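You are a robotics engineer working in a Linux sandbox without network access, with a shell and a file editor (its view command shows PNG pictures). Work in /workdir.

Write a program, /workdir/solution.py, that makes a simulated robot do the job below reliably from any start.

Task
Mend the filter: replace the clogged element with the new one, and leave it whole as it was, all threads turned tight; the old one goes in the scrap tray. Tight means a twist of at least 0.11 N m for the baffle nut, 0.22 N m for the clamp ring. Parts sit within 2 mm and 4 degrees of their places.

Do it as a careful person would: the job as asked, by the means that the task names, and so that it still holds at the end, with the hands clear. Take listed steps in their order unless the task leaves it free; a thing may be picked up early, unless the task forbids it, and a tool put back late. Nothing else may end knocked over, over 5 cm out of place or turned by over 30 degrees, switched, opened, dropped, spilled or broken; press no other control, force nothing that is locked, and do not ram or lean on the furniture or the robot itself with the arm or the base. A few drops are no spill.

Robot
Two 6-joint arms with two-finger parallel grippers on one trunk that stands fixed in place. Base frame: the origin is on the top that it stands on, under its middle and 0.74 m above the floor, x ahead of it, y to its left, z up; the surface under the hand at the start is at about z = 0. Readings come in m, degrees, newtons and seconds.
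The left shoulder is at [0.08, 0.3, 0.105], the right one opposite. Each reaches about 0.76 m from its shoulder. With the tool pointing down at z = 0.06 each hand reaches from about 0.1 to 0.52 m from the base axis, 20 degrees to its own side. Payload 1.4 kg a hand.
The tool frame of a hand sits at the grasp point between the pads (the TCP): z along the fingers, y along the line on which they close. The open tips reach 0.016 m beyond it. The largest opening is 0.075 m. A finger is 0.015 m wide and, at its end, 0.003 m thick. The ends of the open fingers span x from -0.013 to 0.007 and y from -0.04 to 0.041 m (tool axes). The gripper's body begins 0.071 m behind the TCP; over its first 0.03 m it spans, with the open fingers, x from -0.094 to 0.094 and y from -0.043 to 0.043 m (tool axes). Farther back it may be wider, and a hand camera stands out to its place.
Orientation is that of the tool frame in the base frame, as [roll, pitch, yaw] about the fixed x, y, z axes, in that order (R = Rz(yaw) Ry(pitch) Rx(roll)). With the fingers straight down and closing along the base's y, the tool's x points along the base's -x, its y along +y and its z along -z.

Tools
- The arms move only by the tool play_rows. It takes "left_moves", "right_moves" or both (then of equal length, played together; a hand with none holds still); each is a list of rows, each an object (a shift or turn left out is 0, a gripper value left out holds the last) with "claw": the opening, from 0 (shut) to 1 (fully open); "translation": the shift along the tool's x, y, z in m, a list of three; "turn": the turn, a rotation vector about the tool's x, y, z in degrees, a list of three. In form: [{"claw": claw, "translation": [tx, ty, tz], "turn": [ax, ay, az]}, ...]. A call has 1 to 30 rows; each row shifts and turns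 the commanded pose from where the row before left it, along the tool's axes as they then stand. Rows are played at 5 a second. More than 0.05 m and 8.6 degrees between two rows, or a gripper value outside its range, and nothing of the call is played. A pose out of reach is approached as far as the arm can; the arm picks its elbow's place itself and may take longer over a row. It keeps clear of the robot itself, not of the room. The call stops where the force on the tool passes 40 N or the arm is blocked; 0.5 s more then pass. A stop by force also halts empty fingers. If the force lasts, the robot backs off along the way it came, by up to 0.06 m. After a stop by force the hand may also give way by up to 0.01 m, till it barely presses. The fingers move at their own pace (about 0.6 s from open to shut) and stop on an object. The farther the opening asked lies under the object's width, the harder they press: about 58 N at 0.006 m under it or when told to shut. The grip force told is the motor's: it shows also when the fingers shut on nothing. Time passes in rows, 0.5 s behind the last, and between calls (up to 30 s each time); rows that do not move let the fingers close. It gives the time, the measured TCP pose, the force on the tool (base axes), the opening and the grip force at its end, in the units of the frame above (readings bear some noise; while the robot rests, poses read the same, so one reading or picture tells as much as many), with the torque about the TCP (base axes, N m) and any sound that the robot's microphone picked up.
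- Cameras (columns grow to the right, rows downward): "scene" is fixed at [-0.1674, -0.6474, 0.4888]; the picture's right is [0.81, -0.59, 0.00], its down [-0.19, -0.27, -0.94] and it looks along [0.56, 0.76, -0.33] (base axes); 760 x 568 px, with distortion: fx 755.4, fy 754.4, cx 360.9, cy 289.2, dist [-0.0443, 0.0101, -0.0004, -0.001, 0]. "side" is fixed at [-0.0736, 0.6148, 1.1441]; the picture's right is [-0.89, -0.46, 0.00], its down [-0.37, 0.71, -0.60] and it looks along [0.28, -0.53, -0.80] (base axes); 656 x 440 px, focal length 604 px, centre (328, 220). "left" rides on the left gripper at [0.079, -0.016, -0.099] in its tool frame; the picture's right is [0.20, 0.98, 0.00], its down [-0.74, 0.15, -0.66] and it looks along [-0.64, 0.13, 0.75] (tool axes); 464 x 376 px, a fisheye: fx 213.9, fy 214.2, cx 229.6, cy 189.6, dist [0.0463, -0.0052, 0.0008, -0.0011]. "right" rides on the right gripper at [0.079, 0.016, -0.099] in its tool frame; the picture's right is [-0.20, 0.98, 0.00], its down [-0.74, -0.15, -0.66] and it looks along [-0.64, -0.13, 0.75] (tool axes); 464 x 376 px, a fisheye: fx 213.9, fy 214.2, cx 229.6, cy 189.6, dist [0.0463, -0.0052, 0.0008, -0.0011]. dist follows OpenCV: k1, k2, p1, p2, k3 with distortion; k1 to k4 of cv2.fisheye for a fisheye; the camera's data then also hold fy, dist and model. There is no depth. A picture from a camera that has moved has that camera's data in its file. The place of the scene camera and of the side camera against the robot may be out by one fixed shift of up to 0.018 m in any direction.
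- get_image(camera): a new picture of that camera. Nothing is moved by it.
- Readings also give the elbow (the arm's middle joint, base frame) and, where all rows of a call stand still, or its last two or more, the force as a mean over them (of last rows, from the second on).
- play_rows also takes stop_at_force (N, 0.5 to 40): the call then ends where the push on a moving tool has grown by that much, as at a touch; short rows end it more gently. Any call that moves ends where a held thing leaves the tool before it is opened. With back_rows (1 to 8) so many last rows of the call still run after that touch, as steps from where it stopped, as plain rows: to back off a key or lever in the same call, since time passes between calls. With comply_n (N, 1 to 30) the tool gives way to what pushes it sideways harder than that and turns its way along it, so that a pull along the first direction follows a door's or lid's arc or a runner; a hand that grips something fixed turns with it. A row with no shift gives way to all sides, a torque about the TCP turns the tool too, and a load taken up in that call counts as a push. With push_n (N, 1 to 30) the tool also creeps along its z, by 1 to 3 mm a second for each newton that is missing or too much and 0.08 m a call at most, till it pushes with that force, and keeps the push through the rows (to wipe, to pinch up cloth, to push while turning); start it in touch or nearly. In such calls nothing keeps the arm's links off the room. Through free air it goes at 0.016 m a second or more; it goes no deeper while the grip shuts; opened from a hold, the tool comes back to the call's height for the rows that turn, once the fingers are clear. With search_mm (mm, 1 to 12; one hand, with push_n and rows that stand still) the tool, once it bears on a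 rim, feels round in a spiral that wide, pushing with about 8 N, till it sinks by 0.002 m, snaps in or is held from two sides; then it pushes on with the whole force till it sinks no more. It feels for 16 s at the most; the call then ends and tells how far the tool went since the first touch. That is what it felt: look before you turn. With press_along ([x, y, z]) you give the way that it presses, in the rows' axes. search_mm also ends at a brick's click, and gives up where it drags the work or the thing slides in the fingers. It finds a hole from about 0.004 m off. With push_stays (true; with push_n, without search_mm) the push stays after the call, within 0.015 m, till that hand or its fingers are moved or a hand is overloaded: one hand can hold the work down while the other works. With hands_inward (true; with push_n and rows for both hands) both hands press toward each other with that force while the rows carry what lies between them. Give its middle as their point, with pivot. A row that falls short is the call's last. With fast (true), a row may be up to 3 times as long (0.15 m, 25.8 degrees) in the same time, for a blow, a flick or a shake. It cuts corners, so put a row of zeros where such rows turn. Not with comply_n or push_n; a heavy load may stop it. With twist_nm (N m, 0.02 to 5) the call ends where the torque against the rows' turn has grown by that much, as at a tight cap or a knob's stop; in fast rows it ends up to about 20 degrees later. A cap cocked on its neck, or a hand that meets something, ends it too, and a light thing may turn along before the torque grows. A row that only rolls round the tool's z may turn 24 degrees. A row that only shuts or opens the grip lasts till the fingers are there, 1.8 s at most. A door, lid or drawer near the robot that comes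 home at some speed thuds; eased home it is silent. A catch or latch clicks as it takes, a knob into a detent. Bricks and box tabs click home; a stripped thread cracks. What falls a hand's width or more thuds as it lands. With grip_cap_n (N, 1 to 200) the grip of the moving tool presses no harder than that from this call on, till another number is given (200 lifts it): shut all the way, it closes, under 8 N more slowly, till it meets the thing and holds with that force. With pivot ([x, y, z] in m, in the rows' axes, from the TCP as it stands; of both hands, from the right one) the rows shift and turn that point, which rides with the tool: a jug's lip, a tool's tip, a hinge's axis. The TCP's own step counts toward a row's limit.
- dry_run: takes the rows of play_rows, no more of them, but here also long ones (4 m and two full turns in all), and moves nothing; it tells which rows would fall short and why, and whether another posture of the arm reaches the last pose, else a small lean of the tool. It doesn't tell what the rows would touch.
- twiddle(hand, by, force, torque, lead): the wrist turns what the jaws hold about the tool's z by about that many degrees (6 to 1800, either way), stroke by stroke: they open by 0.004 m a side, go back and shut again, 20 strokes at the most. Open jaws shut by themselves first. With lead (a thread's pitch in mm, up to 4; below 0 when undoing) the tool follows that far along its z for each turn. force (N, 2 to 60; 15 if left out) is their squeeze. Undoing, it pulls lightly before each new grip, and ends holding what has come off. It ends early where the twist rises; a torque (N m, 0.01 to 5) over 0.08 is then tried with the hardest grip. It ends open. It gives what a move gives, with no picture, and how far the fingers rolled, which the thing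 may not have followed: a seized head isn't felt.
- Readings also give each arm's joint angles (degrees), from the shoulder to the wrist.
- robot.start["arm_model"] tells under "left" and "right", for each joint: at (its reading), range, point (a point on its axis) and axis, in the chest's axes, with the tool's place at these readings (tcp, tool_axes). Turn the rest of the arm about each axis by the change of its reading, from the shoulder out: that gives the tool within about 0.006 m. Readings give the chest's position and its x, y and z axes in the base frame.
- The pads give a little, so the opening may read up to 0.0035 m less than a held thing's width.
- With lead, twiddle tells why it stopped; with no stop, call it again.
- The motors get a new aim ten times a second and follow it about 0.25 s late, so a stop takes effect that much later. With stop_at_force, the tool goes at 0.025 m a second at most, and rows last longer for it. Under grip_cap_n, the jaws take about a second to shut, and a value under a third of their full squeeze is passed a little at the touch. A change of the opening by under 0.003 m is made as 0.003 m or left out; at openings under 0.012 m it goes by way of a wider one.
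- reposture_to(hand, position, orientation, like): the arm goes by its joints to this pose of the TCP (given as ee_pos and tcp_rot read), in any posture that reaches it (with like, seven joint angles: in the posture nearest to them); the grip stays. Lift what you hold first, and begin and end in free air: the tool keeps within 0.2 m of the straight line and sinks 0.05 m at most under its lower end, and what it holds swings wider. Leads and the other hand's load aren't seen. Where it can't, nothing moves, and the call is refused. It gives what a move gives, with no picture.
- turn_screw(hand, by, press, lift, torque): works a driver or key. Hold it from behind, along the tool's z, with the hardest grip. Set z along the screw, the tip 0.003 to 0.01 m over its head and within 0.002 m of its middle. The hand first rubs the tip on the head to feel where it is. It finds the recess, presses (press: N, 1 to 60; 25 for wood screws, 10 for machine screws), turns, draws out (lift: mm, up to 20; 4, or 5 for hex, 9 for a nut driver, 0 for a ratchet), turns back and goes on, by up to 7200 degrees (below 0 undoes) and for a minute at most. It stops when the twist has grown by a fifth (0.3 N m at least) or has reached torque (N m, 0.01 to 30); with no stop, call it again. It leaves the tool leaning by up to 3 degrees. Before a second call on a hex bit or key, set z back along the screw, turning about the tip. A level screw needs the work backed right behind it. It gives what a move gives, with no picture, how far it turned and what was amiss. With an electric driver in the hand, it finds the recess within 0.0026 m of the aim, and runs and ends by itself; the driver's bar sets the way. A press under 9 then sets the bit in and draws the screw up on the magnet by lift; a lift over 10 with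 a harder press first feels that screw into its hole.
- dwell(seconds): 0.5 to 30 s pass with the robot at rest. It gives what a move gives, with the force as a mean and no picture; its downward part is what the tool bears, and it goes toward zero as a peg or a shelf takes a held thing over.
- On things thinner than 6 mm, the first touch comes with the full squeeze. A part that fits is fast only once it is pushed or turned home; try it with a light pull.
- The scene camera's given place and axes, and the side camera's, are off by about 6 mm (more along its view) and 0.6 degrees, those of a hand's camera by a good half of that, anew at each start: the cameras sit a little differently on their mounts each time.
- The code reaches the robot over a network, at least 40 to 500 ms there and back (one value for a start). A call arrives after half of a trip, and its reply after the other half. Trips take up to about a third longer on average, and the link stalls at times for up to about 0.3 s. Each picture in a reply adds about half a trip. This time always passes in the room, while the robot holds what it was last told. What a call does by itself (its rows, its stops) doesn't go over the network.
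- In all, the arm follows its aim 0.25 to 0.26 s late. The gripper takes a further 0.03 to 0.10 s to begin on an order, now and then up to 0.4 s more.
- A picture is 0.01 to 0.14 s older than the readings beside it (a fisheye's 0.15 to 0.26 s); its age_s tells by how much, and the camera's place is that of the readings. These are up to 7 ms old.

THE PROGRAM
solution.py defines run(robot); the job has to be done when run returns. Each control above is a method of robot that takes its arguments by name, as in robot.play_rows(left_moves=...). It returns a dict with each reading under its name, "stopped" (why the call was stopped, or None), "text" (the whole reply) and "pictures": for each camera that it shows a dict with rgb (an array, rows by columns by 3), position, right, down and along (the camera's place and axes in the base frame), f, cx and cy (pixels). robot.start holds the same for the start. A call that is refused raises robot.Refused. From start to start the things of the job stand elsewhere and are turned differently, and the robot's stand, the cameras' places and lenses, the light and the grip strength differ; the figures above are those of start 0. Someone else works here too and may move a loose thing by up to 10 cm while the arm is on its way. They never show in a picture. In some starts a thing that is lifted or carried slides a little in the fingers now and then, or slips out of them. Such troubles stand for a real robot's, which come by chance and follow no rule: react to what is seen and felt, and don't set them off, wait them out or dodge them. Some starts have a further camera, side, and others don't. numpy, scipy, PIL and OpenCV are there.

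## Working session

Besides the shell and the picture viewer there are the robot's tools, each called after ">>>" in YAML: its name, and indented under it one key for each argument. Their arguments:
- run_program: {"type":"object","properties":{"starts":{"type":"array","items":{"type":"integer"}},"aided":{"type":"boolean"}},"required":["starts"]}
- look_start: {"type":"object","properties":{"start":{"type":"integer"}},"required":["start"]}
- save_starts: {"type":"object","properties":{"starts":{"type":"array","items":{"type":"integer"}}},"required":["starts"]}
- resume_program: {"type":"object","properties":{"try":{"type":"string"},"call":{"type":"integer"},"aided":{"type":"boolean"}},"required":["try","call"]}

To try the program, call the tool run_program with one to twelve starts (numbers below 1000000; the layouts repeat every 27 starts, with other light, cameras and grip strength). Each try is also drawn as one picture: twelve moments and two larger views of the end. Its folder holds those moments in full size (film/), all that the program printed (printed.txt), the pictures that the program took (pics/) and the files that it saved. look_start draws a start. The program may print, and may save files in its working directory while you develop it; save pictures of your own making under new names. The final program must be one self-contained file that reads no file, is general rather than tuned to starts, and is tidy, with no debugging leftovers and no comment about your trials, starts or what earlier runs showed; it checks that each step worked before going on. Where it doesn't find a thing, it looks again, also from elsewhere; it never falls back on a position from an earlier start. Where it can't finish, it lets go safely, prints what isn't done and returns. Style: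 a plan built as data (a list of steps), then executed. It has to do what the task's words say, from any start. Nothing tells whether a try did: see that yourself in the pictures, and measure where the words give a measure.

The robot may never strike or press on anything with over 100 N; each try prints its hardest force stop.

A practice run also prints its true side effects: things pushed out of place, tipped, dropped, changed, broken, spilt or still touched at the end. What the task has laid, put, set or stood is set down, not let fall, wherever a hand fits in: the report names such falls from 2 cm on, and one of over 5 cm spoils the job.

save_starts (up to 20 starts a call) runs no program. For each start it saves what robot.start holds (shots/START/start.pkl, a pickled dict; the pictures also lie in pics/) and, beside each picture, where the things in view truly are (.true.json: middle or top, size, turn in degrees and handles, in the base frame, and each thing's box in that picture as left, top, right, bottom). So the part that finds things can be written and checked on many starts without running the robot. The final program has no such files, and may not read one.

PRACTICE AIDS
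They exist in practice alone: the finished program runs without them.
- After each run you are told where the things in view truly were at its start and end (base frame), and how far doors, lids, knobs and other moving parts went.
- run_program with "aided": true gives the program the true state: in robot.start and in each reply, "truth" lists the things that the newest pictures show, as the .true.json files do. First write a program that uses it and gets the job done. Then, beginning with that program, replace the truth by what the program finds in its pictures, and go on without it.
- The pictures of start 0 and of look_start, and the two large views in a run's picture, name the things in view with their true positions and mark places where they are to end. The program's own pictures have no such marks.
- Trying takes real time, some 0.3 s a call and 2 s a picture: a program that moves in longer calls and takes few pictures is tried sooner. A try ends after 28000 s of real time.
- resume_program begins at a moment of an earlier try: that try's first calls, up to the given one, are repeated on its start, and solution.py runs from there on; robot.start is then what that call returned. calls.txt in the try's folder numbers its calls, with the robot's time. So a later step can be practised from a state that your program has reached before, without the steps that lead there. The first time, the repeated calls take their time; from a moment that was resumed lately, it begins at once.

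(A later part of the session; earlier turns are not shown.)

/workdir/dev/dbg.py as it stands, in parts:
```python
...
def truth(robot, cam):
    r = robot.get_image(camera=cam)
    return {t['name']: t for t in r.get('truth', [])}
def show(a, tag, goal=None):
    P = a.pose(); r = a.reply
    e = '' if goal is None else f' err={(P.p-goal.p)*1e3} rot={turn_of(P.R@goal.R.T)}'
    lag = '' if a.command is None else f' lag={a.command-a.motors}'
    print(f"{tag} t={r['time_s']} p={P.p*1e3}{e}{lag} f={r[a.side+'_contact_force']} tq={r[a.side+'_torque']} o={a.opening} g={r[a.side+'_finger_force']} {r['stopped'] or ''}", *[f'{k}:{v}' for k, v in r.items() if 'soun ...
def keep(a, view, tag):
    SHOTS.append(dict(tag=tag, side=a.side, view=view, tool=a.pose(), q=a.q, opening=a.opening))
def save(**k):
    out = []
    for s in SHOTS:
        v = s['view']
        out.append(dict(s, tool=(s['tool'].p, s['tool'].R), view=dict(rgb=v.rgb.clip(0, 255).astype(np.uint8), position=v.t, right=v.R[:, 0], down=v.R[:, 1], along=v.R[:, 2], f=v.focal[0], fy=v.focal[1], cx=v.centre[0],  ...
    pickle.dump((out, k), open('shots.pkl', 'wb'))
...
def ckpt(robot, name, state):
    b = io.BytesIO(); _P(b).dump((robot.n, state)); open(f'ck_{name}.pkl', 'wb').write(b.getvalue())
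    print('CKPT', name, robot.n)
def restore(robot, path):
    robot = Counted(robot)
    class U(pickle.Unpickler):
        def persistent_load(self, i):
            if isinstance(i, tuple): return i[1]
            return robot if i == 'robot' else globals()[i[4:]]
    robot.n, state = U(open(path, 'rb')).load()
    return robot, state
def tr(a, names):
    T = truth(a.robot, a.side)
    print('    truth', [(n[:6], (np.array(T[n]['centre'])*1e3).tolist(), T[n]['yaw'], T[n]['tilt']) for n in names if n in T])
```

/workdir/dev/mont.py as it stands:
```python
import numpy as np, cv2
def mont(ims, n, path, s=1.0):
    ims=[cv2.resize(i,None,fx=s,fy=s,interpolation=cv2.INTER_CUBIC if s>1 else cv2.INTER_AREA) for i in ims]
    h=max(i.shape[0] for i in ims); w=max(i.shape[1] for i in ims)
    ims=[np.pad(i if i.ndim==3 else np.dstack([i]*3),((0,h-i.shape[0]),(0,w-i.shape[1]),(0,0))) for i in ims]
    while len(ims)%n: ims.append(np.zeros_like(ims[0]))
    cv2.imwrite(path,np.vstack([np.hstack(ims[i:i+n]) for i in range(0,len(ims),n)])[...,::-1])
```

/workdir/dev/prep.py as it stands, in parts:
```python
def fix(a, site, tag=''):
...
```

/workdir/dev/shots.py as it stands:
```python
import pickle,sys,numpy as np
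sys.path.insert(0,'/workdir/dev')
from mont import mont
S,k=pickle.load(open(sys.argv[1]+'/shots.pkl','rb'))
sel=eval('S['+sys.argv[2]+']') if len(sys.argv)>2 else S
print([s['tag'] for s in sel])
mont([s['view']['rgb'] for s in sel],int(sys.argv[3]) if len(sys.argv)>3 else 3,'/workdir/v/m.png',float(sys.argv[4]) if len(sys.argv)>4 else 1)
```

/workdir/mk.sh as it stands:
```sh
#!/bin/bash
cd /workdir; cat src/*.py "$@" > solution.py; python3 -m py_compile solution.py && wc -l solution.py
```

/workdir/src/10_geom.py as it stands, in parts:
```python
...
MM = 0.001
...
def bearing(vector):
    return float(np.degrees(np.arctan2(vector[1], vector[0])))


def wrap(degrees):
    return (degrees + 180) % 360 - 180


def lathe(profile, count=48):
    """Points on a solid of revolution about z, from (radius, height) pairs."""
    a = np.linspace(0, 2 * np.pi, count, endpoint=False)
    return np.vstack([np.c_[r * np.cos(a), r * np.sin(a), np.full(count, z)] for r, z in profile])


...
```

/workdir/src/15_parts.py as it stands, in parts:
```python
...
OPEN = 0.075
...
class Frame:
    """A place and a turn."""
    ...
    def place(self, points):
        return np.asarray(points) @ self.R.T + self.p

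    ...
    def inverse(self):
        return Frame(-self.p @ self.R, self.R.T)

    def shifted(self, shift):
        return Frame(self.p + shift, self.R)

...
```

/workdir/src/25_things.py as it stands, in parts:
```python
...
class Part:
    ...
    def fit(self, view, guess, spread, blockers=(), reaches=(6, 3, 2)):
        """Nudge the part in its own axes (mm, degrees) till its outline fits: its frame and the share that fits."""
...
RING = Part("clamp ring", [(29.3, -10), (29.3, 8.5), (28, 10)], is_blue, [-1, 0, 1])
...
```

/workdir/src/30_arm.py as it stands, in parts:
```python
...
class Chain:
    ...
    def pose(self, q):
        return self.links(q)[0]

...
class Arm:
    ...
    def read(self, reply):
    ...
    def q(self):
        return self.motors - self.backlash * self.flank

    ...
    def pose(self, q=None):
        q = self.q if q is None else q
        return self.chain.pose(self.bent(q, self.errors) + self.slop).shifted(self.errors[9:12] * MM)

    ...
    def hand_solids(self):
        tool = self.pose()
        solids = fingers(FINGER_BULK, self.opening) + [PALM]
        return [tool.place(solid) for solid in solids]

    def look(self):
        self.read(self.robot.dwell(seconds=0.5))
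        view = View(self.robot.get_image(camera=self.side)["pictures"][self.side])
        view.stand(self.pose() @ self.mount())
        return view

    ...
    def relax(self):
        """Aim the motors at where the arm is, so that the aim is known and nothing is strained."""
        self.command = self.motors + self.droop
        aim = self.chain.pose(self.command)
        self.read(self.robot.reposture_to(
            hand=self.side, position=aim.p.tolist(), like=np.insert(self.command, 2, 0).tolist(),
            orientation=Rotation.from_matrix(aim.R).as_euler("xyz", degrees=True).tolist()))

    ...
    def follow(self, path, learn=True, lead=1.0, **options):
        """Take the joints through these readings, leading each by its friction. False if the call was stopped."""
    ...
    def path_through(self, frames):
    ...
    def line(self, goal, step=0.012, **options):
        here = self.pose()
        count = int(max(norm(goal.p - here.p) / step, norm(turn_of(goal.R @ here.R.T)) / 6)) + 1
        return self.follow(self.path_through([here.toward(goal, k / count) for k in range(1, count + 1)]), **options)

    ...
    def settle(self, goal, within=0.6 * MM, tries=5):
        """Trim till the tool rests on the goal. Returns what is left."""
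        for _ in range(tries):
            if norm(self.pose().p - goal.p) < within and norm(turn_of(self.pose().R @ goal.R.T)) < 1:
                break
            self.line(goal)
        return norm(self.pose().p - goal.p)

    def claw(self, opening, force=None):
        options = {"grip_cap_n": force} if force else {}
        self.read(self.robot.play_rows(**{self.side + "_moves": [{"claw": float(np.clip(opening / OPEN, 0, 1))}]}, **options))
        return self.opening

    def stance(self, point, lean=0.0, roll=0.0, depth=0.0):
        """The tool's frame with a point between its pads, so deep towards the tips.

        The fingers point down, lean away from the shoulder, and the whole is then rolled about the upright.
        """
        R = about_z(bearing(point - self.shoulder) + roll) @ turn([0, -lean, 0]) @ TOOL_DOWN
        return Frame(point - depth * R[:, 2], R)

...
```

```bash
cd /workdir
cat > dev/e10.py <<'E'
def run(robot):
    robot, (a, site, h) = restore(robot, '/workdir/runs/013_start0/ck_nutover.pkl'); F = site.p
    def at(P, z, lean=15, roll=0, depth=0): return a.stance(P * [1, 1, 0] + [0, 0, z], lean, roll, depth)
    def carry(h, off, z, lean, roll=0):
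        T = at(F, z, lean, roll); return T.shifted(F + off + [0, 0, z] - T.place(h.p))
    a.follow(a.path_through([carry(h, 0, .114, 0, r) for r in np.linspace(0, 90, 13)])); a.settle(carry(h, 0, .113, 0, 90))
    a.line(carry(h, 0, .101, 0, 90), step=.002, learn=False); show(a, 'in'); tr(a, ['baffle nut'])
    z = .101
    rolls = np.linspace(90, -90, 25)[1:]
    for k in range(14):
        ok = a.follow(a.path_through([carry(h, 0, z + .001 * (r - 90) / 360, 0, r) for r in rolls]), learn=False, twist_nm=.08); z -= .0005
        show(a, f'stroke {k}'); tr(a, ['baffle nut'])
        if not ok: print(a.reply['text'][-700:]); break
        a.claw(.046)
        if k == 0: h = Frame([0, 0, .009]); z = .103
        a.follow(a.path_through([carry(h, 0, z, 0, r) for r in rolls[::-1]] + [carry(h, 0, z, 0, 90)]))
        if k == 9: ckpt(robot, 'nutnear', (a, site, h, z))
        a.claw(0, 20)
    a.claw(.046); a.relax(); tr(a, ['baffle nut'])
    a.follow(a.path_through([carry(h, 0, z, 0, r) for r in np.linspace(a.q[5] * 0 + wrap(bearing(-a.pose().R[:, 0]) - bearing(F - a.shoulder)), 40, 20)]))
    ckpt(robot, 'nutseat', (a, site, h, z))
    a.claw(0, 60)
    for r in np.arange(38, -30, -2):
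        a.follow(a.path_through([carry(h, 0, z, 0, r)]), learn=False); T = truth(robot, a.side)
        print(r, round(wrap(bearing(-a.pose().R[:, 0]) - bearing(F - a.shoulder)), 2), 'lag', (a.command - a.motors)[5].round(2) if a.command is not None else None, 'tq', a.reply['right_torque'][2], T['baffle nut']['yaw'], [v for k, v in a.reply.items() if k not in robot.start and k != 'truth'], a.reply['stopped'])
    print(a.reply['text'])
    save(F=F)
E
./mk.sh dev/dbg.py dev/prep.py dev/e10.py
```

```text
753 solution.py
```

>>> resume_program:
  try: "013_start0"
  call: 381
  aided: true

```text
start 0: the program ran to its end; ended at 716 s after 98 calls; force stops 0; side effects: af baffle is still touched; picture: runs/014_start0/film.png
truly, at the start (base frame, m): new element middle [0.388, -0.193, 0.018], turned 177.0 degrees; filter bowl middle [0.26, -0.05, 0.098], turned -90.0 degrees; baffle nut middle [0.26, -0.05, 0.098], turned -90.0 degrees; clamp ring middle [0.26, -0.05, 0.057], turned -90.0 degrees; clogged element middle [0.26, -0.05, 0.072], turned -90.0 degrees; scrap top [0.177, 0.148, 0.004], turned -95.0 degrees; scrap tray middle [0.177, 0.148, 0.015], turned -95.0 degrees; filter leaflet middle [0.589, -0.05, 0.234], turned -90.0 degrees
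truly, at the end (base frame, m): new element middle [0.261, -0.05, 0.072], turned -149.0 degrees; filter bowl middle [0.256, -0.245, 0.047], turned -156.0 degrees; baffle nut middle [0.26, -0.05, 0.102], turned 22.0 degrees; clamp ring middle [0.256, -0.245, 0.01], turned -95.0 degrees; clogged element middle [0.36, -0.278, 0.018], turned -138.0 degrees; scrap top [0.177, 0.148, 0.004], turned -95.0 degrees; scrap tray middle [0.177, 0.148, 0.015], turned -95.0 degrees; filter leaflet middle [0.589, -0.05, 0.234], turned -90.0 degrees
-90.0]] None
34 34.94 lag 1.5 tq 0.04 85.0 [[150.0, -90.0]] None
32 33.05 lag 1.59 tq 0.05 83.0 [[150.0, -90.0]] None
30 30.48 lag 1.08 tq 0.05 80.0 [[150.0, -100.0]] None
28 28.79 lag 1.33 tq 0.02 79.0 [[140.0, -100.0]] None
26 27.09 lag 1.56 tq 0.05 77.0 [[140.0, -100.0]] None
24 24.9 lag 1.43 tq 0.09 75.0 [[140.0, -100.0]] None
22 22.51 lag 1.17 tq 0.03 72.0 [[140.0, -100.0]] None
20 20.61 lag 1.18 tq 0.01 71.0 [[140.0, -110.0]] None
18 18.82 lag 1.34 tq 0.04 69.0 [[130.0, -110.0]] None
16 16.83 lag 1.39 tq 0.08 67.0 [[130.0, -110.0]] None
14 14.83 lag 1.32 tq 0.06 65.0 [[130.0, -110.0]] None
12 12.74 lag 1.27 tq 0.07 62.0 [[130.0, -110.0]] None
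10 10.55 lag 1.11 tq 0.03 60.0 [[130.0, -120.0]] None
8 8.65 lag 1.2 tq 0.04 58.0 [[120.0, -120.0]] None
6 6.66 lag 1.18 tq 0.03 56.0 [[120.0, -120.0]] None
4 4.56 lag 1.14 tq 0.07 54.0 [[120.0, -120.0]] None
2 2.57 lag 1.15 tq 0.06 52.0 [[120.0, -120.0]] None
0 0.67 lag 1.25 tq 0.02 50.0 [[120.0, -130.0]] None
-2 -1.42 lag 1.15 tq -0.01 48.0 [[110.0, -130.0]] None
-4 -3.42 lag 1.21 tq 0.03 46.0 [[110.0, -130.0]] None
-6 -5.32 lag 1.31 tq 0.01 44.0 [[110.0, -130.0]] None
-8 -7.51 lag 1.12 tq 0.02 42.0 [[110.0, -130.0]] None
-10 -9.31 lag 1.29 tq -0.01 40.0 [[110.0, -140.0]] None
-12 -11.51 lag 1.1 tq 0.05 38.0 [[100.0, -140.0]] None
-14 -13.41 lag 1.23 tq 0.02 36.0 [[100.0, -140.0]] None
-16 -15.41 lag 1.27 tq 0.04 34.0 [[100.0, -140.0]] None
-18 -17.3 lag 1.36 tq 0.04 32.0 [[100.0, -140.0]] None
-20 -19.51 lag 1.24 tq 0.05 30.0 [[100.0, -150.0]] None
-22 -21.31 lag 1.37 tq 0.08 28.0 [[90.0, -150.0]] None
-24 -23.21 lag 1.45 tq 0.01 26.0 [[90.0, -150.0]] None
-26 -25.21 lag 1.44 tq 0.04 24.0 [[90.0, -150.0]] None
-28 -27.12 lag 1.56 tq 0.06 22.0 [[90.0, -150.0]] None
time_s: 716.0
left_ee_pos: [0.3975, 0.2931, 0.1058]
left_tcp_rot: [-179.1, -0.6, -179.7]
left_contact_force: [0.6, -0.7, 0.8]
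left_torque: [-0.01, -0.03, 0.02]
left_opening: 0.075
left_finger_force: 0.1
left_joint angles: [0.6, 25.1, 0.0, 78.4, 77.1, 89.0, 0.9]
left_elbow: [0.1919, 0.299, 0.3439]
right_ee_pos: [0.2553, -0.0345, 0.1166]
right_tcp_rot: [175.4, 3.2, -158.5]
right_contact_force: [1.0, 0.0, 3.0]
right_torque: [-0.02, -0.13, 0.06]
right_opening: 0.0309
right_finger_force: 58.2
right_joint angles: [48.8, 16.4, 0.0, 87.5, 71.2, 87.4, 27.3]
right_elbow: [0.1221, -0.2291, 0.3579]
right joints allow a turn about the tool's z of: [90.0, -150.0]
chest position: [0.0001, 0.0, 0.105]
chest axes: [[1.0, 0.0, 0.0], [0.0, 1.0, 0.0], [0.0, 0.0, 1.0]]
```

```bash
cd /workdir; cut -c1-230 runs/014_start0/printed.txt | head -42
```

```text
in t=622.5 p=[259.03 -48.4  114.69] lag=[-0.4   1.74  0.79 -1.49  0.65  0.6 ] f=[-1.7, 0.7, 7.3] tq=[-0.04, 0.07, 0.05] o=0.0306 g=16.6 
    truth [('baffle', [260.0, -50.0, 103.0], -80.0, 0)]
stroke 0 t=629.4 p=[260.52 -51.07 113.39] lag=[-0.43 -0.2   0.26 -0.57  0.14  1.51] f=[1.4, 0.2, 1.5] tq=[0.04, -0.1, 0.02] o=0.0306 g=15.9 
    truth [('baffle', [260.0, -50.0, 103.0], 99.0, 0)]
stroke 1 t=646.4 p=[259.96 -50.41 111.02] lag=[-0.37 -0.81  0.15 -0.42  0.12  2.16] f=[1.6, 3.0, 0.7] tq=[-0.13, 0.17, 0.03] o=0.0306 g=17.3 
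    truth [('baffle', [260.0, -50.0, 103.0], -82.0, 0)]
stroke 2 t=663.5 p=[259.65 -50.02 109.45] lag=[-0.34 -1.04  0.14 -0.16  0.39  2.81] f=[0.4, -0.4, 0.1] tq=[0.12, -0.18, 0.03] o=0.0306 g=16.7 
    truth [('baffle', [260.0, -50.0, 102.0], 98.0, 0)]
stroke 3 t=673.8 p=[259.24 -47.9  110.25] f=[-1.7, 0.1, 3.0] tq=[0.15, -0.29, -0.05] o=0.0306 g=16.9 stopped in row 4 (right hand): the torque grew by the amount asked; the commanded pose is now the measured one
    truth [('baffle', [260.0, -50.0, 102.0], 89.0, 0)]
ing: 0.075
left_finger_force: 0.0
left_joint angles: [0.6, 25.1, 0.0, 78.4, 77.1, 89.0, 0.9]
left_elbow: [0.1919, 0.299, 0.3439]
right_ee_pos: [0.2483, -0.0353, 0.113]
right_tcp_rot: [-177.2, 4.3, -48.8]
right_contact_force: [-1.7, 0.1, 3.0]
right_torque: [0.15, -0.29, -0.05]
right_opening: 0.0306
right_finger_force: 16.9
right_joint angles: [60.3, 10.6, 0.0, 95.2, 70.2, 86.9, -70.6]
right_elbow: [0.0941, -0.241, 0.3648]
right joints allow a turn about the tool's z of: [200.0, -40.0]
chest position: [0.0001, 0.0, 0.105]
chest axes: [[1.0, 0.0, 0.0], [0.0, 1.0, 0.0], [0.0, 0.0, 1.0]]
stopped in row 4 (right hand): the torque grew by the amount asked; the commanded pose is now the measured one
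    truth [('baffle', [260.0, -50.0, 102.0], 91.0, 0)]
CKPT nutseat 410
38 38.45 lag 1.08 tq 0.1 89.0 [[150.0, -90.0]] None
36 36.84 lag 1.38 tq 0.04 87.0 [[150.0, -90.0]] None
34 34.94 lag 1.5 tq 0.04 85.0 [[150.0, -90.0]] None
32 33.05 lag 1.59 tq 0.05 83.0 [[150.0, -90.0]] None
30 30.48 lag 1.08 tq 0.05 80.0 [[150.0, -100.0]] None
28 28.79 lag 1.33 tq 0.02 79.0 [[140.0, -100.0]] None
26 27.09 lag 1.56 tq 0.05 77.0 [[140.0, -100.0]] None
24 24.9 lag 1.43 tq 0.09 75.0 [[140.0, -100.0]] None
22 22.51 lag 1.17 tq 0.03 72.0 [[140.0, -100.0]] None
20 20.61 lag 1.18 tq 0.01 71.0 [[140.0, -110.0]] None
18 18.82 lag 1.34 tq 0.04 69.0 [[130.0, -110.0]] None
16 16.83 lag 1.39 tq 0.08 67.0 [[130.0, -110.0]] None
14 14.83 lag 1.32 tq 0.06 65.0 [[130.0, -110.0]] None
12 12.74 lag 1.27 tq 0.07 62.0 [[130.0, -110.0]] None
```

```bash
cd /workdir
cat > dev/e11.py <<'E'
def run(robot):
    robot, (a, site, h, z) = restore(robot, '/workdir/runs/014_start0/ck_nutseat.pkl'); F = site.p
    a.band[5], a.droop[5] = .92, .1
    def at(P, z, lean=15, roll=0, depth=0): return a.stance(P * [1, 1, 0] + [0, 0, z], lean, roll, depth)
    def roll(): return wrap(bearing(-a.pose().R[:, 0]) - bearing(F - a.shoulder))
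    def orbit(r1, z, step=7.5):
        r0 = roll(); n = int(abs(r1 - r0) / step) + 1
        return a.follow(a.path_through([at(F, z + .009, 0, r) for r in np.linspace(r0, r1, n + 1)[1:]]), learn=False)
    z = .102
    for k in range(12):
        orbit(90, z); a.claw(0, 6); z -= .0005
        for r in (45, 0, -45, -90):
            orbit(r, z); lag = (a.command - a.motors)[5]
            if k > 5: show(a, f'stroke {k} {r}'); tr(a, ['baffle nut'])
        a.claw(.046)
        if k == 6: ckpt(robot, 'nutnear', (a, site, h, z))
        if k == 9: break
    orbit(40, z)
    ckpt(robot, 'nutseat', (a, site, h, z))
    a.claw(0, 60)
    for r in np.arange(38, -10, -2):
        a.follow(a.path_through([at(F, z + .009, 0, r)]), learn=False); T = truth(robot, a.side)
        print(r, round(roll(), 2), 'lag', (a.command - a.motors).round(2) if a.command is not None else None, 'tq', a.reply['right_torque'][2], T['baffle nut']['yaw'], [k for k, v in a.reply.items() if k not in robot.start and k != 'truth' and 'allow' not in k], a.reply['stopped'])
    save(F=F)
E
./mk.sh dev/dbg.py dev/prep.py dev/e11.py
```

```text
750 solution.py
```

>>> resume_program:
  try: "014_start0"
  call: 410
  aided: true

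```text
start 0: the program ran to its end; ended at 879 s after 136 calls; force stops 0; side effects: af baffle is still touched; picture: runs/015_start0/film.png
truly, at the start (base frame, m): new element middle [0.388, -0.193, 0.018], turned 177.0 degrees; filter bowl middle [0.26, -0.05, 0.098], turned -90.0 degrees; baffle nut middle [0.26, -0.05, 0.098], turned -90.0 degrees; clamp ring middle [0.26, -0.05, 0.057], turned -90.0 degrees; clogged element middle [0.26, -0.05, 0.072], turned -90.0 degrees; scrap top [0.177, 0.148, 0.004], turned -95.0 degrees; scrap tray middle [0.177, 0.148, 0.015], turned -95.0 degrees; filter leaflet middle [0.589, -0.05, 0.234], turned -90.0 degrees
truly, at the end (base frame, m): new element middle [0.261, -0.05, 0.072], turned -149.0 degrees; filter bowl middle [0.256, -0.245, 0.047], turned -156.0 degrees; baffle nut middle [0.26, -0.05, 0.098], turned -106.0 degrees; clamp ring middle [0.256, -0.245, 0.01], turned -95.0 degrees; clogged element middle [0.36, -0.278, 0.018], turned -138.0 degrees; scrap top [0.177, 0.148, 0.004], turned -95.0 degrees; scrap tray middle [0.177, 0.148, 0.015], turned -95.0 degrees; filter leaflet middle [0.589, -0.05, 0.234], turned -90.0 degrees
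-2.    0.85 -0.45  3.03] f=[0.0, -1.9, 0.5] tq=[0.02, -0.03, 0.17] o=0.0318 g=8.9 
    truth [('baffle', [260.0, -50.0, 98.0], -78.0, 0)]
stroke 9 0 t=843.8 p=[256.88 -53.89 105.5 ] lag=[-0.59  1.21 -2.14  0.2   0.37  2.53] f=[-1.6, -1.8, 0.1] tq=[0.03, 0.04, 0.17] o=0.0315 g=6.9 
    truth [('baffle', [260.0, -50.0, 98.0], -78.0, 0)]
stroke 9 -45 t=846.0 p=[259.59 -50.13 104.76] lag=[-0.6  -1.04  0.18 -0.31  0.34  2.89] f=[-0.1, 2.1, 1.0] tq=[0.02, -0.01, 0.1] o=0.0318 g=9.1 
    truth [('baffle', [260.0, -50.0, 98.0], -78.0, 0)]
stroke 9 -90 t=848.2 p=[260.3  -50.55 105.  ] lag=[-0.38 -1.25  0.49 -0.47  0.17  3.05] f=[1.1, 0.5, 0.1] tq=[0.02, -0.01, 0.14] o=0.0312 g=7.0 
    truth [('baffle', [260.0, -50.0, 98.0], -78.0, 0)]
CKPT nutseat 497
38 39.42 lag [-0.41 -1.09 -2.5   1.24 -0.73  2.41] tq 0.25 -78.0 [] None
36 37.48 lag [-0.48  1.23 -2.36  1.15 -0.76  2.36] tq 0.31 -80.0 [] None
34 36.09 lag [-0.56  1.2  -2.31  1.01 -0.81  2.88] tq 0.3 -81.0 [] None
32 34.01 lag [-0.56  0.9  -1.96  0.6  -0.81  2.8 ] tq 0.36 -82.0 [] None
30 32.49 lag [-0.61 -1.33 -1.99 -0.9  -0.9   3.24] tq 0.44 -83.0 [] None
28 30.79 lag [-0.61 -1.25 -2.21 -0.68 -0.84  3.53] tq 0.42 -85.0 [] None
26 28.8 lag [-0.62  1.3  -2.43 -0.5  -0.83  3.54] tq 0.5 -86.0 [] None
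24 27.42 lag [-0.7   1.3  -2.45  1.1  -0.75  4.07] tq 0.51 -88.0 [] None
22 25.63 lag [-0.72  1.17 -2.32  0.9  -0.74  4.26] tq 0.52 -89.0 [] None
20 23.62 lag [-0.75  1.01 -2.21 -0.72 -0.8   4.23] tq 0.59 -90.0 [] None
18 22.12 lag [-0.84  1.07 -2.37 -0.57 -0.87  4.64] tq 0.64 -92.0 [] None
16 20.43 lag [-0.88  1.11 -2.52  1.17 -0.75  4.91] tq 0.7 -93.0 [] None
14 18.74 lag [-0.91  1.22 -2.37  0.99 -0.7   5.19] tq 0.7 -94.0 [] None
12 16.94 lag [-0.92  1.14 -2.33 -0.61 -0.77  5.38] tq 0.75 -96.0 [] None
10 15.25 lag [-0.96  1.06 -2.29  1.01 -0.74  5.64] tq 0.76 -97.0 [] None
8 13.45 lag [-1.02  1.01 -2.22 -0.65 -0.82  5.78] tq 0.85 -99.0 [] None
6 11.85 lag [-1.03  1.09 -2.32 -0.51 -0.71  6.18] tq 0.91 -100.0 [] None
4 10.16 lag [-1.1   1.13 -2.45  1.21 -0.76  6.41] tq 0.95 -101.0 [] None
2 8.46 lag [-1.17  1.05 -2.38  1.08 -0.78  6.65] tq 0.98 -103.0 [] None
0 6.76 lag [-1.16  1.08 -2.41  1.14 -0.68  6.96] tq 1.02 -104.0 [] None
-2 4.86 lag [-1.18  1.03 -2.34  1.12 -0.71  7.03] tq 1.05 -105.0 [] None
-4 2.87 lag [-1.15 -1.21 -2.12  1.02 -0.73  7.07] tq 1.04 -106.0 [] None
-6 -0.23 lag [-0.98 -1.22 -2.07 -0.57 -0.65  6.15] tq 0.86 -106.0 [] None
-8 -3.03 lag [-0.88 -1.22 -2.1   1.16  0.54  5.45] tq 0.79 -106.0 [] None
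```

```bash
cd /workdir; grep -A1 -E "^stroke [789]" runs/015_start0/printed.txt | cut -c1-200 | head -24
```

```text
stroke 7 45 t=806.5 p=[259.57 -50.91 105.79] lag=[-0.5   1.1  -2.02  0.89  0.3   2.31] f=[-1.1, -0.8, 0.1] tq=[0.0, 0.05, 0.02] o=0.0309 g=6.3 
    truth [('baffle', [260.0, -50.0, 98.0], -128.0, 0)]
stroke 7 0 t=808.8 p=[258.71 -51.29 105.75] lag=[-0.43  1.18 -2.12  0.95 -0.53  2.2 ] f=[-1.4, -1.6, -0.6] tq=[0.01, 0.0, 0.02] o=0.0309 g=5.8 
    truth [('baffle', [260.0, -50.0, 98.0], -173.0, 0)]
stroke 7 -45 t=811.1 p=[258.98 -50.4  105.16] lag=[-0.45 -1.12  0.07 -0.46  0.61  2.12] f=[0.1, 0.2, 0.2] tq=[0.08, -0.01, 0.05] o=0.0309 g=6.2 
    truth [('baffle', [260.0, -50.0, 98.0], 142.0, 0)]
stroke 7 -90 t=813.2 p=[258.72 -49.66 104.65] lag=[-0.51 -1.17  0.02 -0.2   0.49  2.29] f=[1.3, 1.9, -0.9] tq=[0.06, -0.08, 0.04] o=0.0309 g=5.8 
    truth [('baffle', [260.0, -50.0, 98.0], 97.0, 0)]
stroke 8 45 t=824.2 p=[259.5  -51.11 104.82] lag=[-0.57  1.13 -2.19  1.    0.17  2.34] f=[-1.1, -0.5, -0.4] tq=[-0.02, 0.09, 0.02] o=0.0309 g=6.6 
    truth [('baffle', [260.0, -50.0, 98.0], 52.0, 0)]
stroke 8 0 t=826.4 p=[258.7  -51.38 104.49] lag=[-0.37  1.   -2.1   0.91 -0.42  2.25] f=[-2.1, -2.2, 0.1] tq=[0.03, -0.02, 0.02] o=0.0309 g=5.8 
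    truth [('baffle', [260.0, -50.0, 98.0], 7.0, 0)]
stroke 8 -45 t=828.5 p=[258.77 -50.31 104.03] lag=[-0.51 -1.2   0.02 -0.4   0.55  2.26] f=[0.5, 0.4, 0.5] tq=[0.11, 0.03, 0.02] o=0.0309 g=5.8 
    truth [('baffle', [260.0, -50.0, 98.0], -38.0, 0)]
stroke 8 -90 t=830.7 p=[259.25 -49.6  103.88] lag=[-0.59 -1.55  0.43 -0.35  0.27  3.33] f=[2.1, 2.0, 0.1] tq=[-0.01, 0.04, 0.28] o=0.0312 g=8.1 
    truth [('baffle', [260.0, -50.0, 98.0], -78.0, 0)]
stroke 9 45 t=841.6 p=[259.73 -50.76 105.64] lag=[-0.36  1.28 -2.    0.85 -0.45  3.03] f=[0.0, -1.9, 0.5] tq=[0.02, -0.03, 0.17] o=0.0318 g=8.9 
    truth [('baffle', [260.0, -50.0, 98.0], -78.0, 0)]
stroke 9 0 t=843.8 p=[256.88 -53.89 105.5 ] lag=[-0.59  1.21 -2.14  0.2   0.37  2.53] f=[-1.6, -1.8, 0.1] tq=[0.03, 0.04, 0.17] o=0.0315 g=6.9 
    truth [('baffle', [260.0, -50.0, 98.0], -78.0, 0)]
stroke 9 -45 t=846.0 p=[259.59 -50.13 104.76] lag=[-0.6  -1.04  0.18 -0.31  0.34  2.89] f=[-0.1, 2.1, 1.0] tq=[0.02, -0.01, 0.1] o=0.0318 g=9.1 
    truth [('baffle', [260.0, -50.0, 98.0], -78.0, 0)]
stroke 9 -90 t=848.2 p=[260.3  -50.55 105.  ] lag=[-0.38 -1.25  0.49 -0.47  0.17  3.05] f=[1.1, 0.5, 0.1] tq=[0.02, -0.01, 0.14] o=0.0312 g=7.0 
    truth [('baffle', [260.0, -50.0, 98.0], -78.0, 0)]
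```

```bash
cd /workdir
cat > dev/e12.py <<'E'
def run(robot):
    robot, (a, site, h, z) = restore(robot, '/workdir/runs/015_start0/ck_nutseat.pkl'); F = site.p
    def at(P, z, lean=15, roll=0, depth=0): return a.stance(P * [1, 1, 0] + [0, 0, z], lean, roll, depth)
    def carry(h, off, z, lean, roll=0):
        T = at(F, z, lean, roll); return T.shifted(F + off + [0, 0, z] - T.place(h.p))
    def roll(): return wrap(bearing(-a.pose().R[:, 0]) - bearing(F - a.shoulder))
    a.claw(OPEN); a.line(at(F, .16)); P = np.array([.256, -.245, .01]); L = 12
    a.line(at(P, .16, L)); a.line(at(P, .11, L)); a.line(at(P, .05, L), step=.006)
    def see(f, tag):
        v = a.look(); keep(a, v, tag); f, q = RING.fit(v, f, (8, 8, 0, 0, 0, 0), a.hand_solids() + [f.place(lathe([(22.5, 10), (22.5, 70)], 16) * MM)]); print('seen', f.p * 1e3, q); return f
    f = see(Frame(P), 'pick'); a.line(at(f.p, .047, L)); a.claw(0, 20); f = see(f, 'held'); h = a.pose().inverse() @ f.shifted([0, 0, .037]); print(h.p * 1e3)
    a.line(at(P, .175, L)); a.line(carry(h, 0, .168, L)); fix(a, site, 'over'); tr(a, ['filter bowl', 'clamp ring']); print(a.pose().place(h.p) * 1e3)
    a.settle(carry(h, 0, .168, L)); a.line(carry(h, 0, .114, L), step=.005); fix(a, site, 'low'); tr(a, ['filter bowl', 'clamp ring']); print(a.pose().place(h.p) * 1e3)
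    ckpt(robot, 'bowlover', (a, site, h))
    for d in (6, 4, 3, 2, 1, 0):
        off = np.array([d * MM, 0, 0])
        a.line(carry(h, off, .114, L), step=.004); a.settle(carry(h, off, .114, L)); print('offset', d, a.pose().place(h.p) * 1e3); tr(a, ['filter bowl', 'clamp ring'])
        a.line(carry(h, off, .094, L), step=.003, learn=False); print('   down', a.pose().place(h.p) * 1e3, a.reply['right_contact_force'], a.reply['stopped']); tr(a, ['filter bowl', 'clamp ring'])
        if d: a.line(carry(h, off, .116, L), step=.004, learn=False)
    a.claw(OPEN); fix(a, site, 'placed'); tr(a, ['filter bowl', 'clamp ring'])
    def ring(roll, z, lean=-18): return a.stance(F + [0, 0, z], lean, roll, .008)
    a.line(ring(-90, .105, 0)); a.line(ring(-90, .09)); a.line(ring(-50, .08)); fix(a, site, 'above'); z = .066
    a.line(ring(-50, z), step=.004)
    ckpt(robot, 'ringon', (a, site))
    for k in range(18):
        a.claw(0, 8); rolls = np.linspace(-50, -125, 11)[1:]
        a.follow(a.path_through([ring(r, z - .002) for r in rolls]), learn=False); z -= .002 * 75 / 360; tq = a.reply['right_torque'][2]
        print(k, tq, a.opening, end=''); tr(a, ['clamp ring', 'filter bowl'])
        a.claw(OPEN)
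        a.follow(a.path_through([ring(r, z) for r in rolls[::-1]] + [ring(-50, z)]), learn=False)
        if tq > .2: break
    ckpt(robot, 'ringseat', (a, site))
    a.claw(0, 60)
    for r in np.arange(-53, -110, -3):
        a.follow(a.path_through([ring(r, z)]), learn=False); T = truth(robot, a.side)
        print(r, round(roll(), 2), 'tq', a.reply['right_torque'], T['clamp ring']['yaw'], T['clamp ring']['centre'][2], [k for k, v in a.reply.items() if k not in robot.start and k != 'truth' and 'allow' not in k], a.reply['stopped'])
    save(F=F)
E
./mk.sh dev/dbg.py dev/prep.py dev/e12.py
```

```text
763 solution.py
```

>>> resume_program:
  try: "015_start0"
  call: 497
  aided: true

```text
start 0: the program ran to its end; ended at 991 s after 141 calls; force stops 0; side effects: af baffle is still touched; picture: runs/016_start0/film.png
truly, at the start (base frame, m): new element middle [0.388, -0.193, 0.018], turned 177.0 degrees; filter bowl middle [0.26, -0.05, 0.098], turned -90.0 degrees; baffle nut middle [0.26, -0.05, 0.098], turned -90.0 degrees; clamp ring middle [0.26, -0.05, 0.057], turned -90.0 degrees; clogged element middle [0.26, -0.05, 0.072], turned -90.0 degrees; scrap top [0.177, 0.148, 0.004], turned -95.0 degrees; scrap tray middle [0.177, 0.148, 0.015], turned -95.0 degrees; filter leaflet middle [0.589, -0.05, 0.234], turned -90.0 degrees
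truly, at the end (base frame, m): new element middle [0.26, -0.051, 0.072], turned -149.0 degrees; filter bowl middle [0.261, -0.242, 0.047], turned -156.0 degrees; baffle nut middle [0.26, -0.05, 0.098], turned -81.0 degrees; clamp ring middle [0.261, -0.242, 0.01], turned -95.0 degrees; clogged element middle [0.36, -0.278, 0.018], turned -138.0 degrees; scrap top [0.177, 0.148, 0.004], turned -95.0 degrees; scrap tray middle [0.177, 0.148, 0.015], turned -95.0 degrees; filter leaflet middle [0.589, -0.05, 0.234], turned -90.0 degrees
3] None
    truth [('filter', [261.0, -242.0, 47.0], -156.0, 0), ('clamp ', [261.0, -242.0, 10.0], -95.0, 0)]
offset 2 [260.72 -48.14 121.19]
    truth [('filter', [261.0, -242.0, 47.0], -156.0, 0), ('clamp ', [261.0, -242.0, 10.0], -95.0, 0)]
   down [260.14 -48.56 118.93] [-1.5, -2.6, 20.3] None
    truth [('filter', [261.0, -242.0, 47.0], -156.0, 0), ('clamp ', [261.0, -242.0, 10.0], -95.0, 0)]
offset 1 [260.72 -48.18 120.78]
    truth [('filter', [261.0, -242.0, 47.0], -156.0, 0), ('clamp ', [261.0, -242.0, 10.0], -95.0, 0)]
   down [260.05 -48.57 118.87] [-2.2, -2.1, 19.8] None
    truth [('filter', [261.0, -242.0, 47.0], -156.0, 0), ('clamp ', [261.0, -242.0, 10.0], -95.0, 0)]
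offset 0 [260.4  -48.02 121.14]
    truth [('filter', [261.0, -242.0, 47.0], -156.0, 0), ('clamp ', [261.0, -242.0, 10.0], -95.0, 0)]
   down [260.02 -48.31 118.97] [-1.1, -2.6, 20.1] None
    truth [('filter', [261.0, -242.0, 47.0], -156.0, 0), ('clamp ', [261.0, -242.0, 10.0], -95.0, 0)]
    truth [('filter', [261.0, -242.0, 47.0], -156.0, 0), ('clamp ', [261.0, -242.0, 10.0], -95.0, 0)]
CKPT ringon 592
0 0.36 0.0513    truth [('clamp ', [261.0, -242.0, 10.0], -95.0, 0), ('filter', [261.0, -242.0, 47.0], -156.0, 0)]
CKPT ringseat 597
-53 -49.8 tq [-1.8, 0.15, 1.31] -95.0 0.01 [] None
-56 -50.19 tq [-1.68, 0.06, 1.6] -95.0 0.01 [] None
-59 -57.46 tq [-0.57, 0.09, 0.15] -95.0 0.01 ['stopped in row 1 (right hand)'] stopped in row 1 (right hand): the held thing left the tool; the commanded pose is now the measured one
-62 -59.05 tq [-0.81, -0.04, 0.75] -95.0 0.01 [] None
-65 -62.17 tq [-0.42, -0.19, 0.51] -95.0 0.01 [] None
-68 -63.99 tq [-0.62, 0.09, 0.82] -95.0 0.01 [] None
-71 -66.01 tq [-0.81, 0.0, 1.01] -95.0 0.01 [] None
-74 -68.12 tq [-0.93, -0.13, 1.12] -95.0 0.01 [] None
-77 -73.69 tq [-0.52, 0.06, 0.51] -95.0 0.01 [] None
-80 -79.77 tq [-0.44, 0.1, 0.07] -95.0 0.01 [] None
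-83 -82.37 tq [-0.33, 0.21, 0.21] -95.0 0.01 [] None
-86 -84.29 tq [-0.26, 0.16, 0.36] -95.0 0.01 [] None
-89 -86.4 tq [-0.2, 0.08, 0.42] -95.0 0.01 [] None
-92 -92.89 tq [-0.04, -0.01, -0.03] -95.0 0.01 ['stopped in row 1 (right hand)'] stopped in row 1 (right hand): the held thing left the tool; the commanded pose is now the measured one
-95 -95.27 tq [-0.1, -0.1, 0.01] -95.0 0.01 [] None
-98 -98.28 tq [-0.1, -0.1, -0.01] -95.0 0.01 [] None
-101 -101.17 tq [0.09, 0.17, 0.12] -95.0 0.01 [] None
-104 -103.9 tq [0.16, 0.04, 0.12] -95.0 0.01 [] None
-107 -107.31 tq [0.15, 0.11, 0.14] -95.0 0.01 [] None
```

```bash
cd /workdir; cut -c1-200 runs/016_start0/printed.txt | head -12; python3 dev/shots.py runs/016_start0 :4 2 1.3
```

```text
seen [ 254.95 -246.2    10.  ] 0.7203389830508474
seen [ 254.59 -246.06   10.  ] 0.7521367521367521
[1.38 0.49 0.64]
    truth [('filter', [261.0, -242.0, 47.0], -156.0, 0), ('clamp ', [261.0, -242.0, 10.0], -95.0, 0)]
[262.19 -49.2  168.66]
    truth [('filter', [261.0, -242.0, 47.0], -156.0, 0), ('clamp ', [261.0, -242.0, 10.0], -95.0, 0)]
[260.87 -48.35 121.59]
CKPT bowlover 523
offset 6 [261.58 -49.26 120.42]
    truth [('filter', [261.0, -242.0, 47.0], -156.0, 0), ('clamp ', [261.0, -242.0, 10.0], -95.0, 0)]
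   down [261.27 -49.63 118.62] [-4.1, -0.9, 20.3] None
    truth [('filter', [261.0, -242.0, 47.0], -156.0, 0), ('clamp ', [261.0, -242.0, 10.0], -95.0, 0)]
['pick', 'held', 'over', 'low']
```

View /workdir/v/m.png

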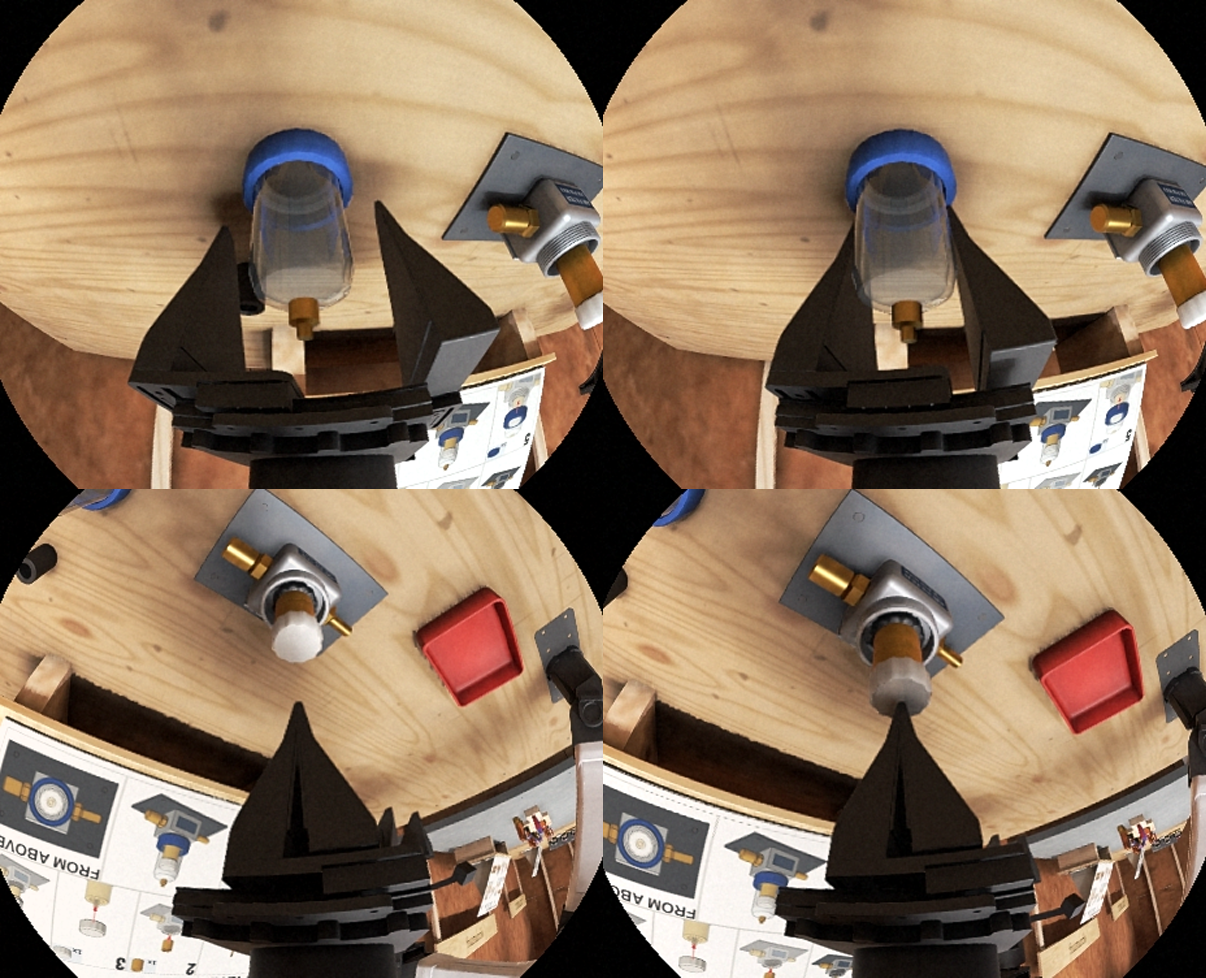

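```bash
cd /workdir; sed -n 498,520p runs/016_start0/calls.txt | cut -c1-150; python3 - <<'E'
s=open('dev/e12.py').read()
s=s.replace("""    a.line(at(P, .175, L)); a.line(carry(h, 0, .168, L));""","""    show(a, 'gripped'); a.line(at(P, .175, L)); show(a, 'lifted'); tr(a, ['filter bowl']); keep(a, a.look(), 'lifted'); show(a, 'lifted')
    if a.opening < .03:
        a.claw(OPEN); a.line(at(P, .12, L)); f = see(f.shifted([.005, .003, 0]), 'again'); a.line(at(f.p, .047, L), step=.006); a.claw(0, 20); f = see(f, 'held'); h = a.pose().inverse() @ f.shifted([0, 0, .037]); print(h.p * 1e3)
        a.line(at(P, .175, L)); show(a, 'lifted')
        if a.opening < .03: return save(F=F)
    a.line(carry(h, 0, .168, L));""")
open('dev/e12.py','w').write(s)
E
./mk.sh dev/dbg.py dev/prep.py dev/e12.py
```

```text
498 854.9 s play_rows
499 857.3 s play_rows
500 861.4 s play_rows
501 863.0 s play_rows
502 865.9 s play_rows
503 867.0 s dwell
504 867.1 s get_image
505 868.0 s play_rows
506 871.0 s play_rows
507 872.1 s dwell
508 872.2 s get_image
509 874.4 s play_rows
510 875.2 s reposture_to
511 879.5 s play_rows
512 880.6 s dwell
513 880.7 s get_image
514 881.0 s get_image
515 881.9 s play_rows
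516 882.7 s play_rows
517 883.5 s play_rows
518 884.3 s play_rows
519 885.1 s play_rows
520 888.0 s play_rows
768 solution.py
```

>>> resume_program:
  try: "015_start0"
  call: 497
  aided: true

```text
start 0: the program ran to its end; ended at 893 s after 25 calls; force stops 0; side effects: none; picture: runs/017_start0/film.png
truly, at the start (base frame, m): new element middle [0.388, -0.193, 0.018], turned 177.0 degrees; filter bowl middle [0.26, -0.05, 0.098], turned -90.0 degrees; baffle nut middle [0.26, -0.05, 0.098], turned -90.0 degrees; clamp ring middle [0.26, -0.05, 0.057], turned -90.0 degrees; clogged element middle [0.26, -0.05, 0.072], turned -90.0 degrees; scrap top [0.177, 0.148, 0.004], turned -95.0 degrees; scrap tray middle [0.177, 0.148, 0.015], turned -95.0 degrees; filter leaflet middle [0.589, -0.05, 0.234], turned -90.0 degrees
truly, at the end (base frame, m): new element middle [0.261, -0.05, 0.072], turned -149.0 degrees; filter bowl middle [0.259, -0.182, 0.032], turned -173.0 degrees; baffle nut middle [0.26, -0.05, 0.098], turned -78.0 degrees; clamp ring middle [0.254, -0.173, 0.016], turned 112.0 degrees; clogged element middle [0.36, -0.278, 0.018], turned -138.0 degrees; scrap top [0.177, 0.148, 0.004], turned -95.0 degrees; scrap tray middle [0.177, 0.148, 0.015], turned -95.0 degrees; filter leaflet middle [0.589, -0.05, 0.234], turned -90.0 degrees
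seen [ 254.94 -246.21   10.  ] 0.6949152542372882
seen [ 254.6  -246.05   10.  ] 0.7350427350427351
[1.37 0.48 0.65]
gripped t=872.1 p=[ 255.88 -246.2    47.93] lag=[-0.04 -0.06  0.21 -0.75 -0.76 -0.65] f=[0.3, 1.5, 2.5] tq=[-0.04, 0.03, -0.01] o=0.0429 g=16.1 
lifted t=875.4 p=[ 255.63 -245.05  175.26] f=[-0.8, -1.0, -2.2] tq=[-0.01, -0.07, 0.06] o=0.0312 g=0.1 stopped in row 11 (right hand): the held thing left the tool; the commanded pose is now the measured one
    truth [('filter', [244.0, -167.0, 36.0], -172.0, 136)]
lifted t=876.7 p=[ 255.5  -245.15  175.1 ] f=[-0.6, -0.2, -0.7] tq=[0.05, -0.01, 0.02] o=0.0132 g=0.1 
seen [ 259.6  -243.05   10.  ] 0.0
seen [ 259.6  -243.05   10.  ] 0.0
[10.45 -9.88  4.87]
lifted t=893.1 p=[ 264.56 -234.08   90.42] f=[0.1, 0.2, -1.7] tq=[0.01, -0.02, -0.01] o=0.0 g=13.4 stopped in row 4 (right hand): the held thing left the tool; the commanded pose is now the measured one
```

```bash
cd /workdir
cat > dev/e13.py <<'E'
def run(robot):
    robot, (a, site, h, z) = restore(robot, '/workdir/runs/015_start0/ck_nutseat.pkl'); F = site.p
    def at(P, z, lean=15, roll=0, depth=0): return a.stance(P * [1, 1, 0] + [0, 0, z], lean, roll, depth)
    a.claw(OPEN); a.line(at(F, .16)); P = np.array([.2546, -.246, .01]); L = 12
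    a.line(at(P, .16, L)); a.line(at(P, .11, L)); a.line(at(P, .047, L), step=.006)
    a.claw(0, 50); show(a, 'gripped')
    for z in np.r_[np.arange(.055, .18, .02), .175, .17, .175, .17]:
        a.line(at(P, z, L)); show(a, 'lift'); tr(a, ['filter bowl', 'clamp ring'])
        if a.opening < .04: break
    ckpt(robot, 'lifted', (a, site))
E
./mk.sh dev/dbg.py dev/prep.py dev/e13.py
```

```text
736 solution.py
```

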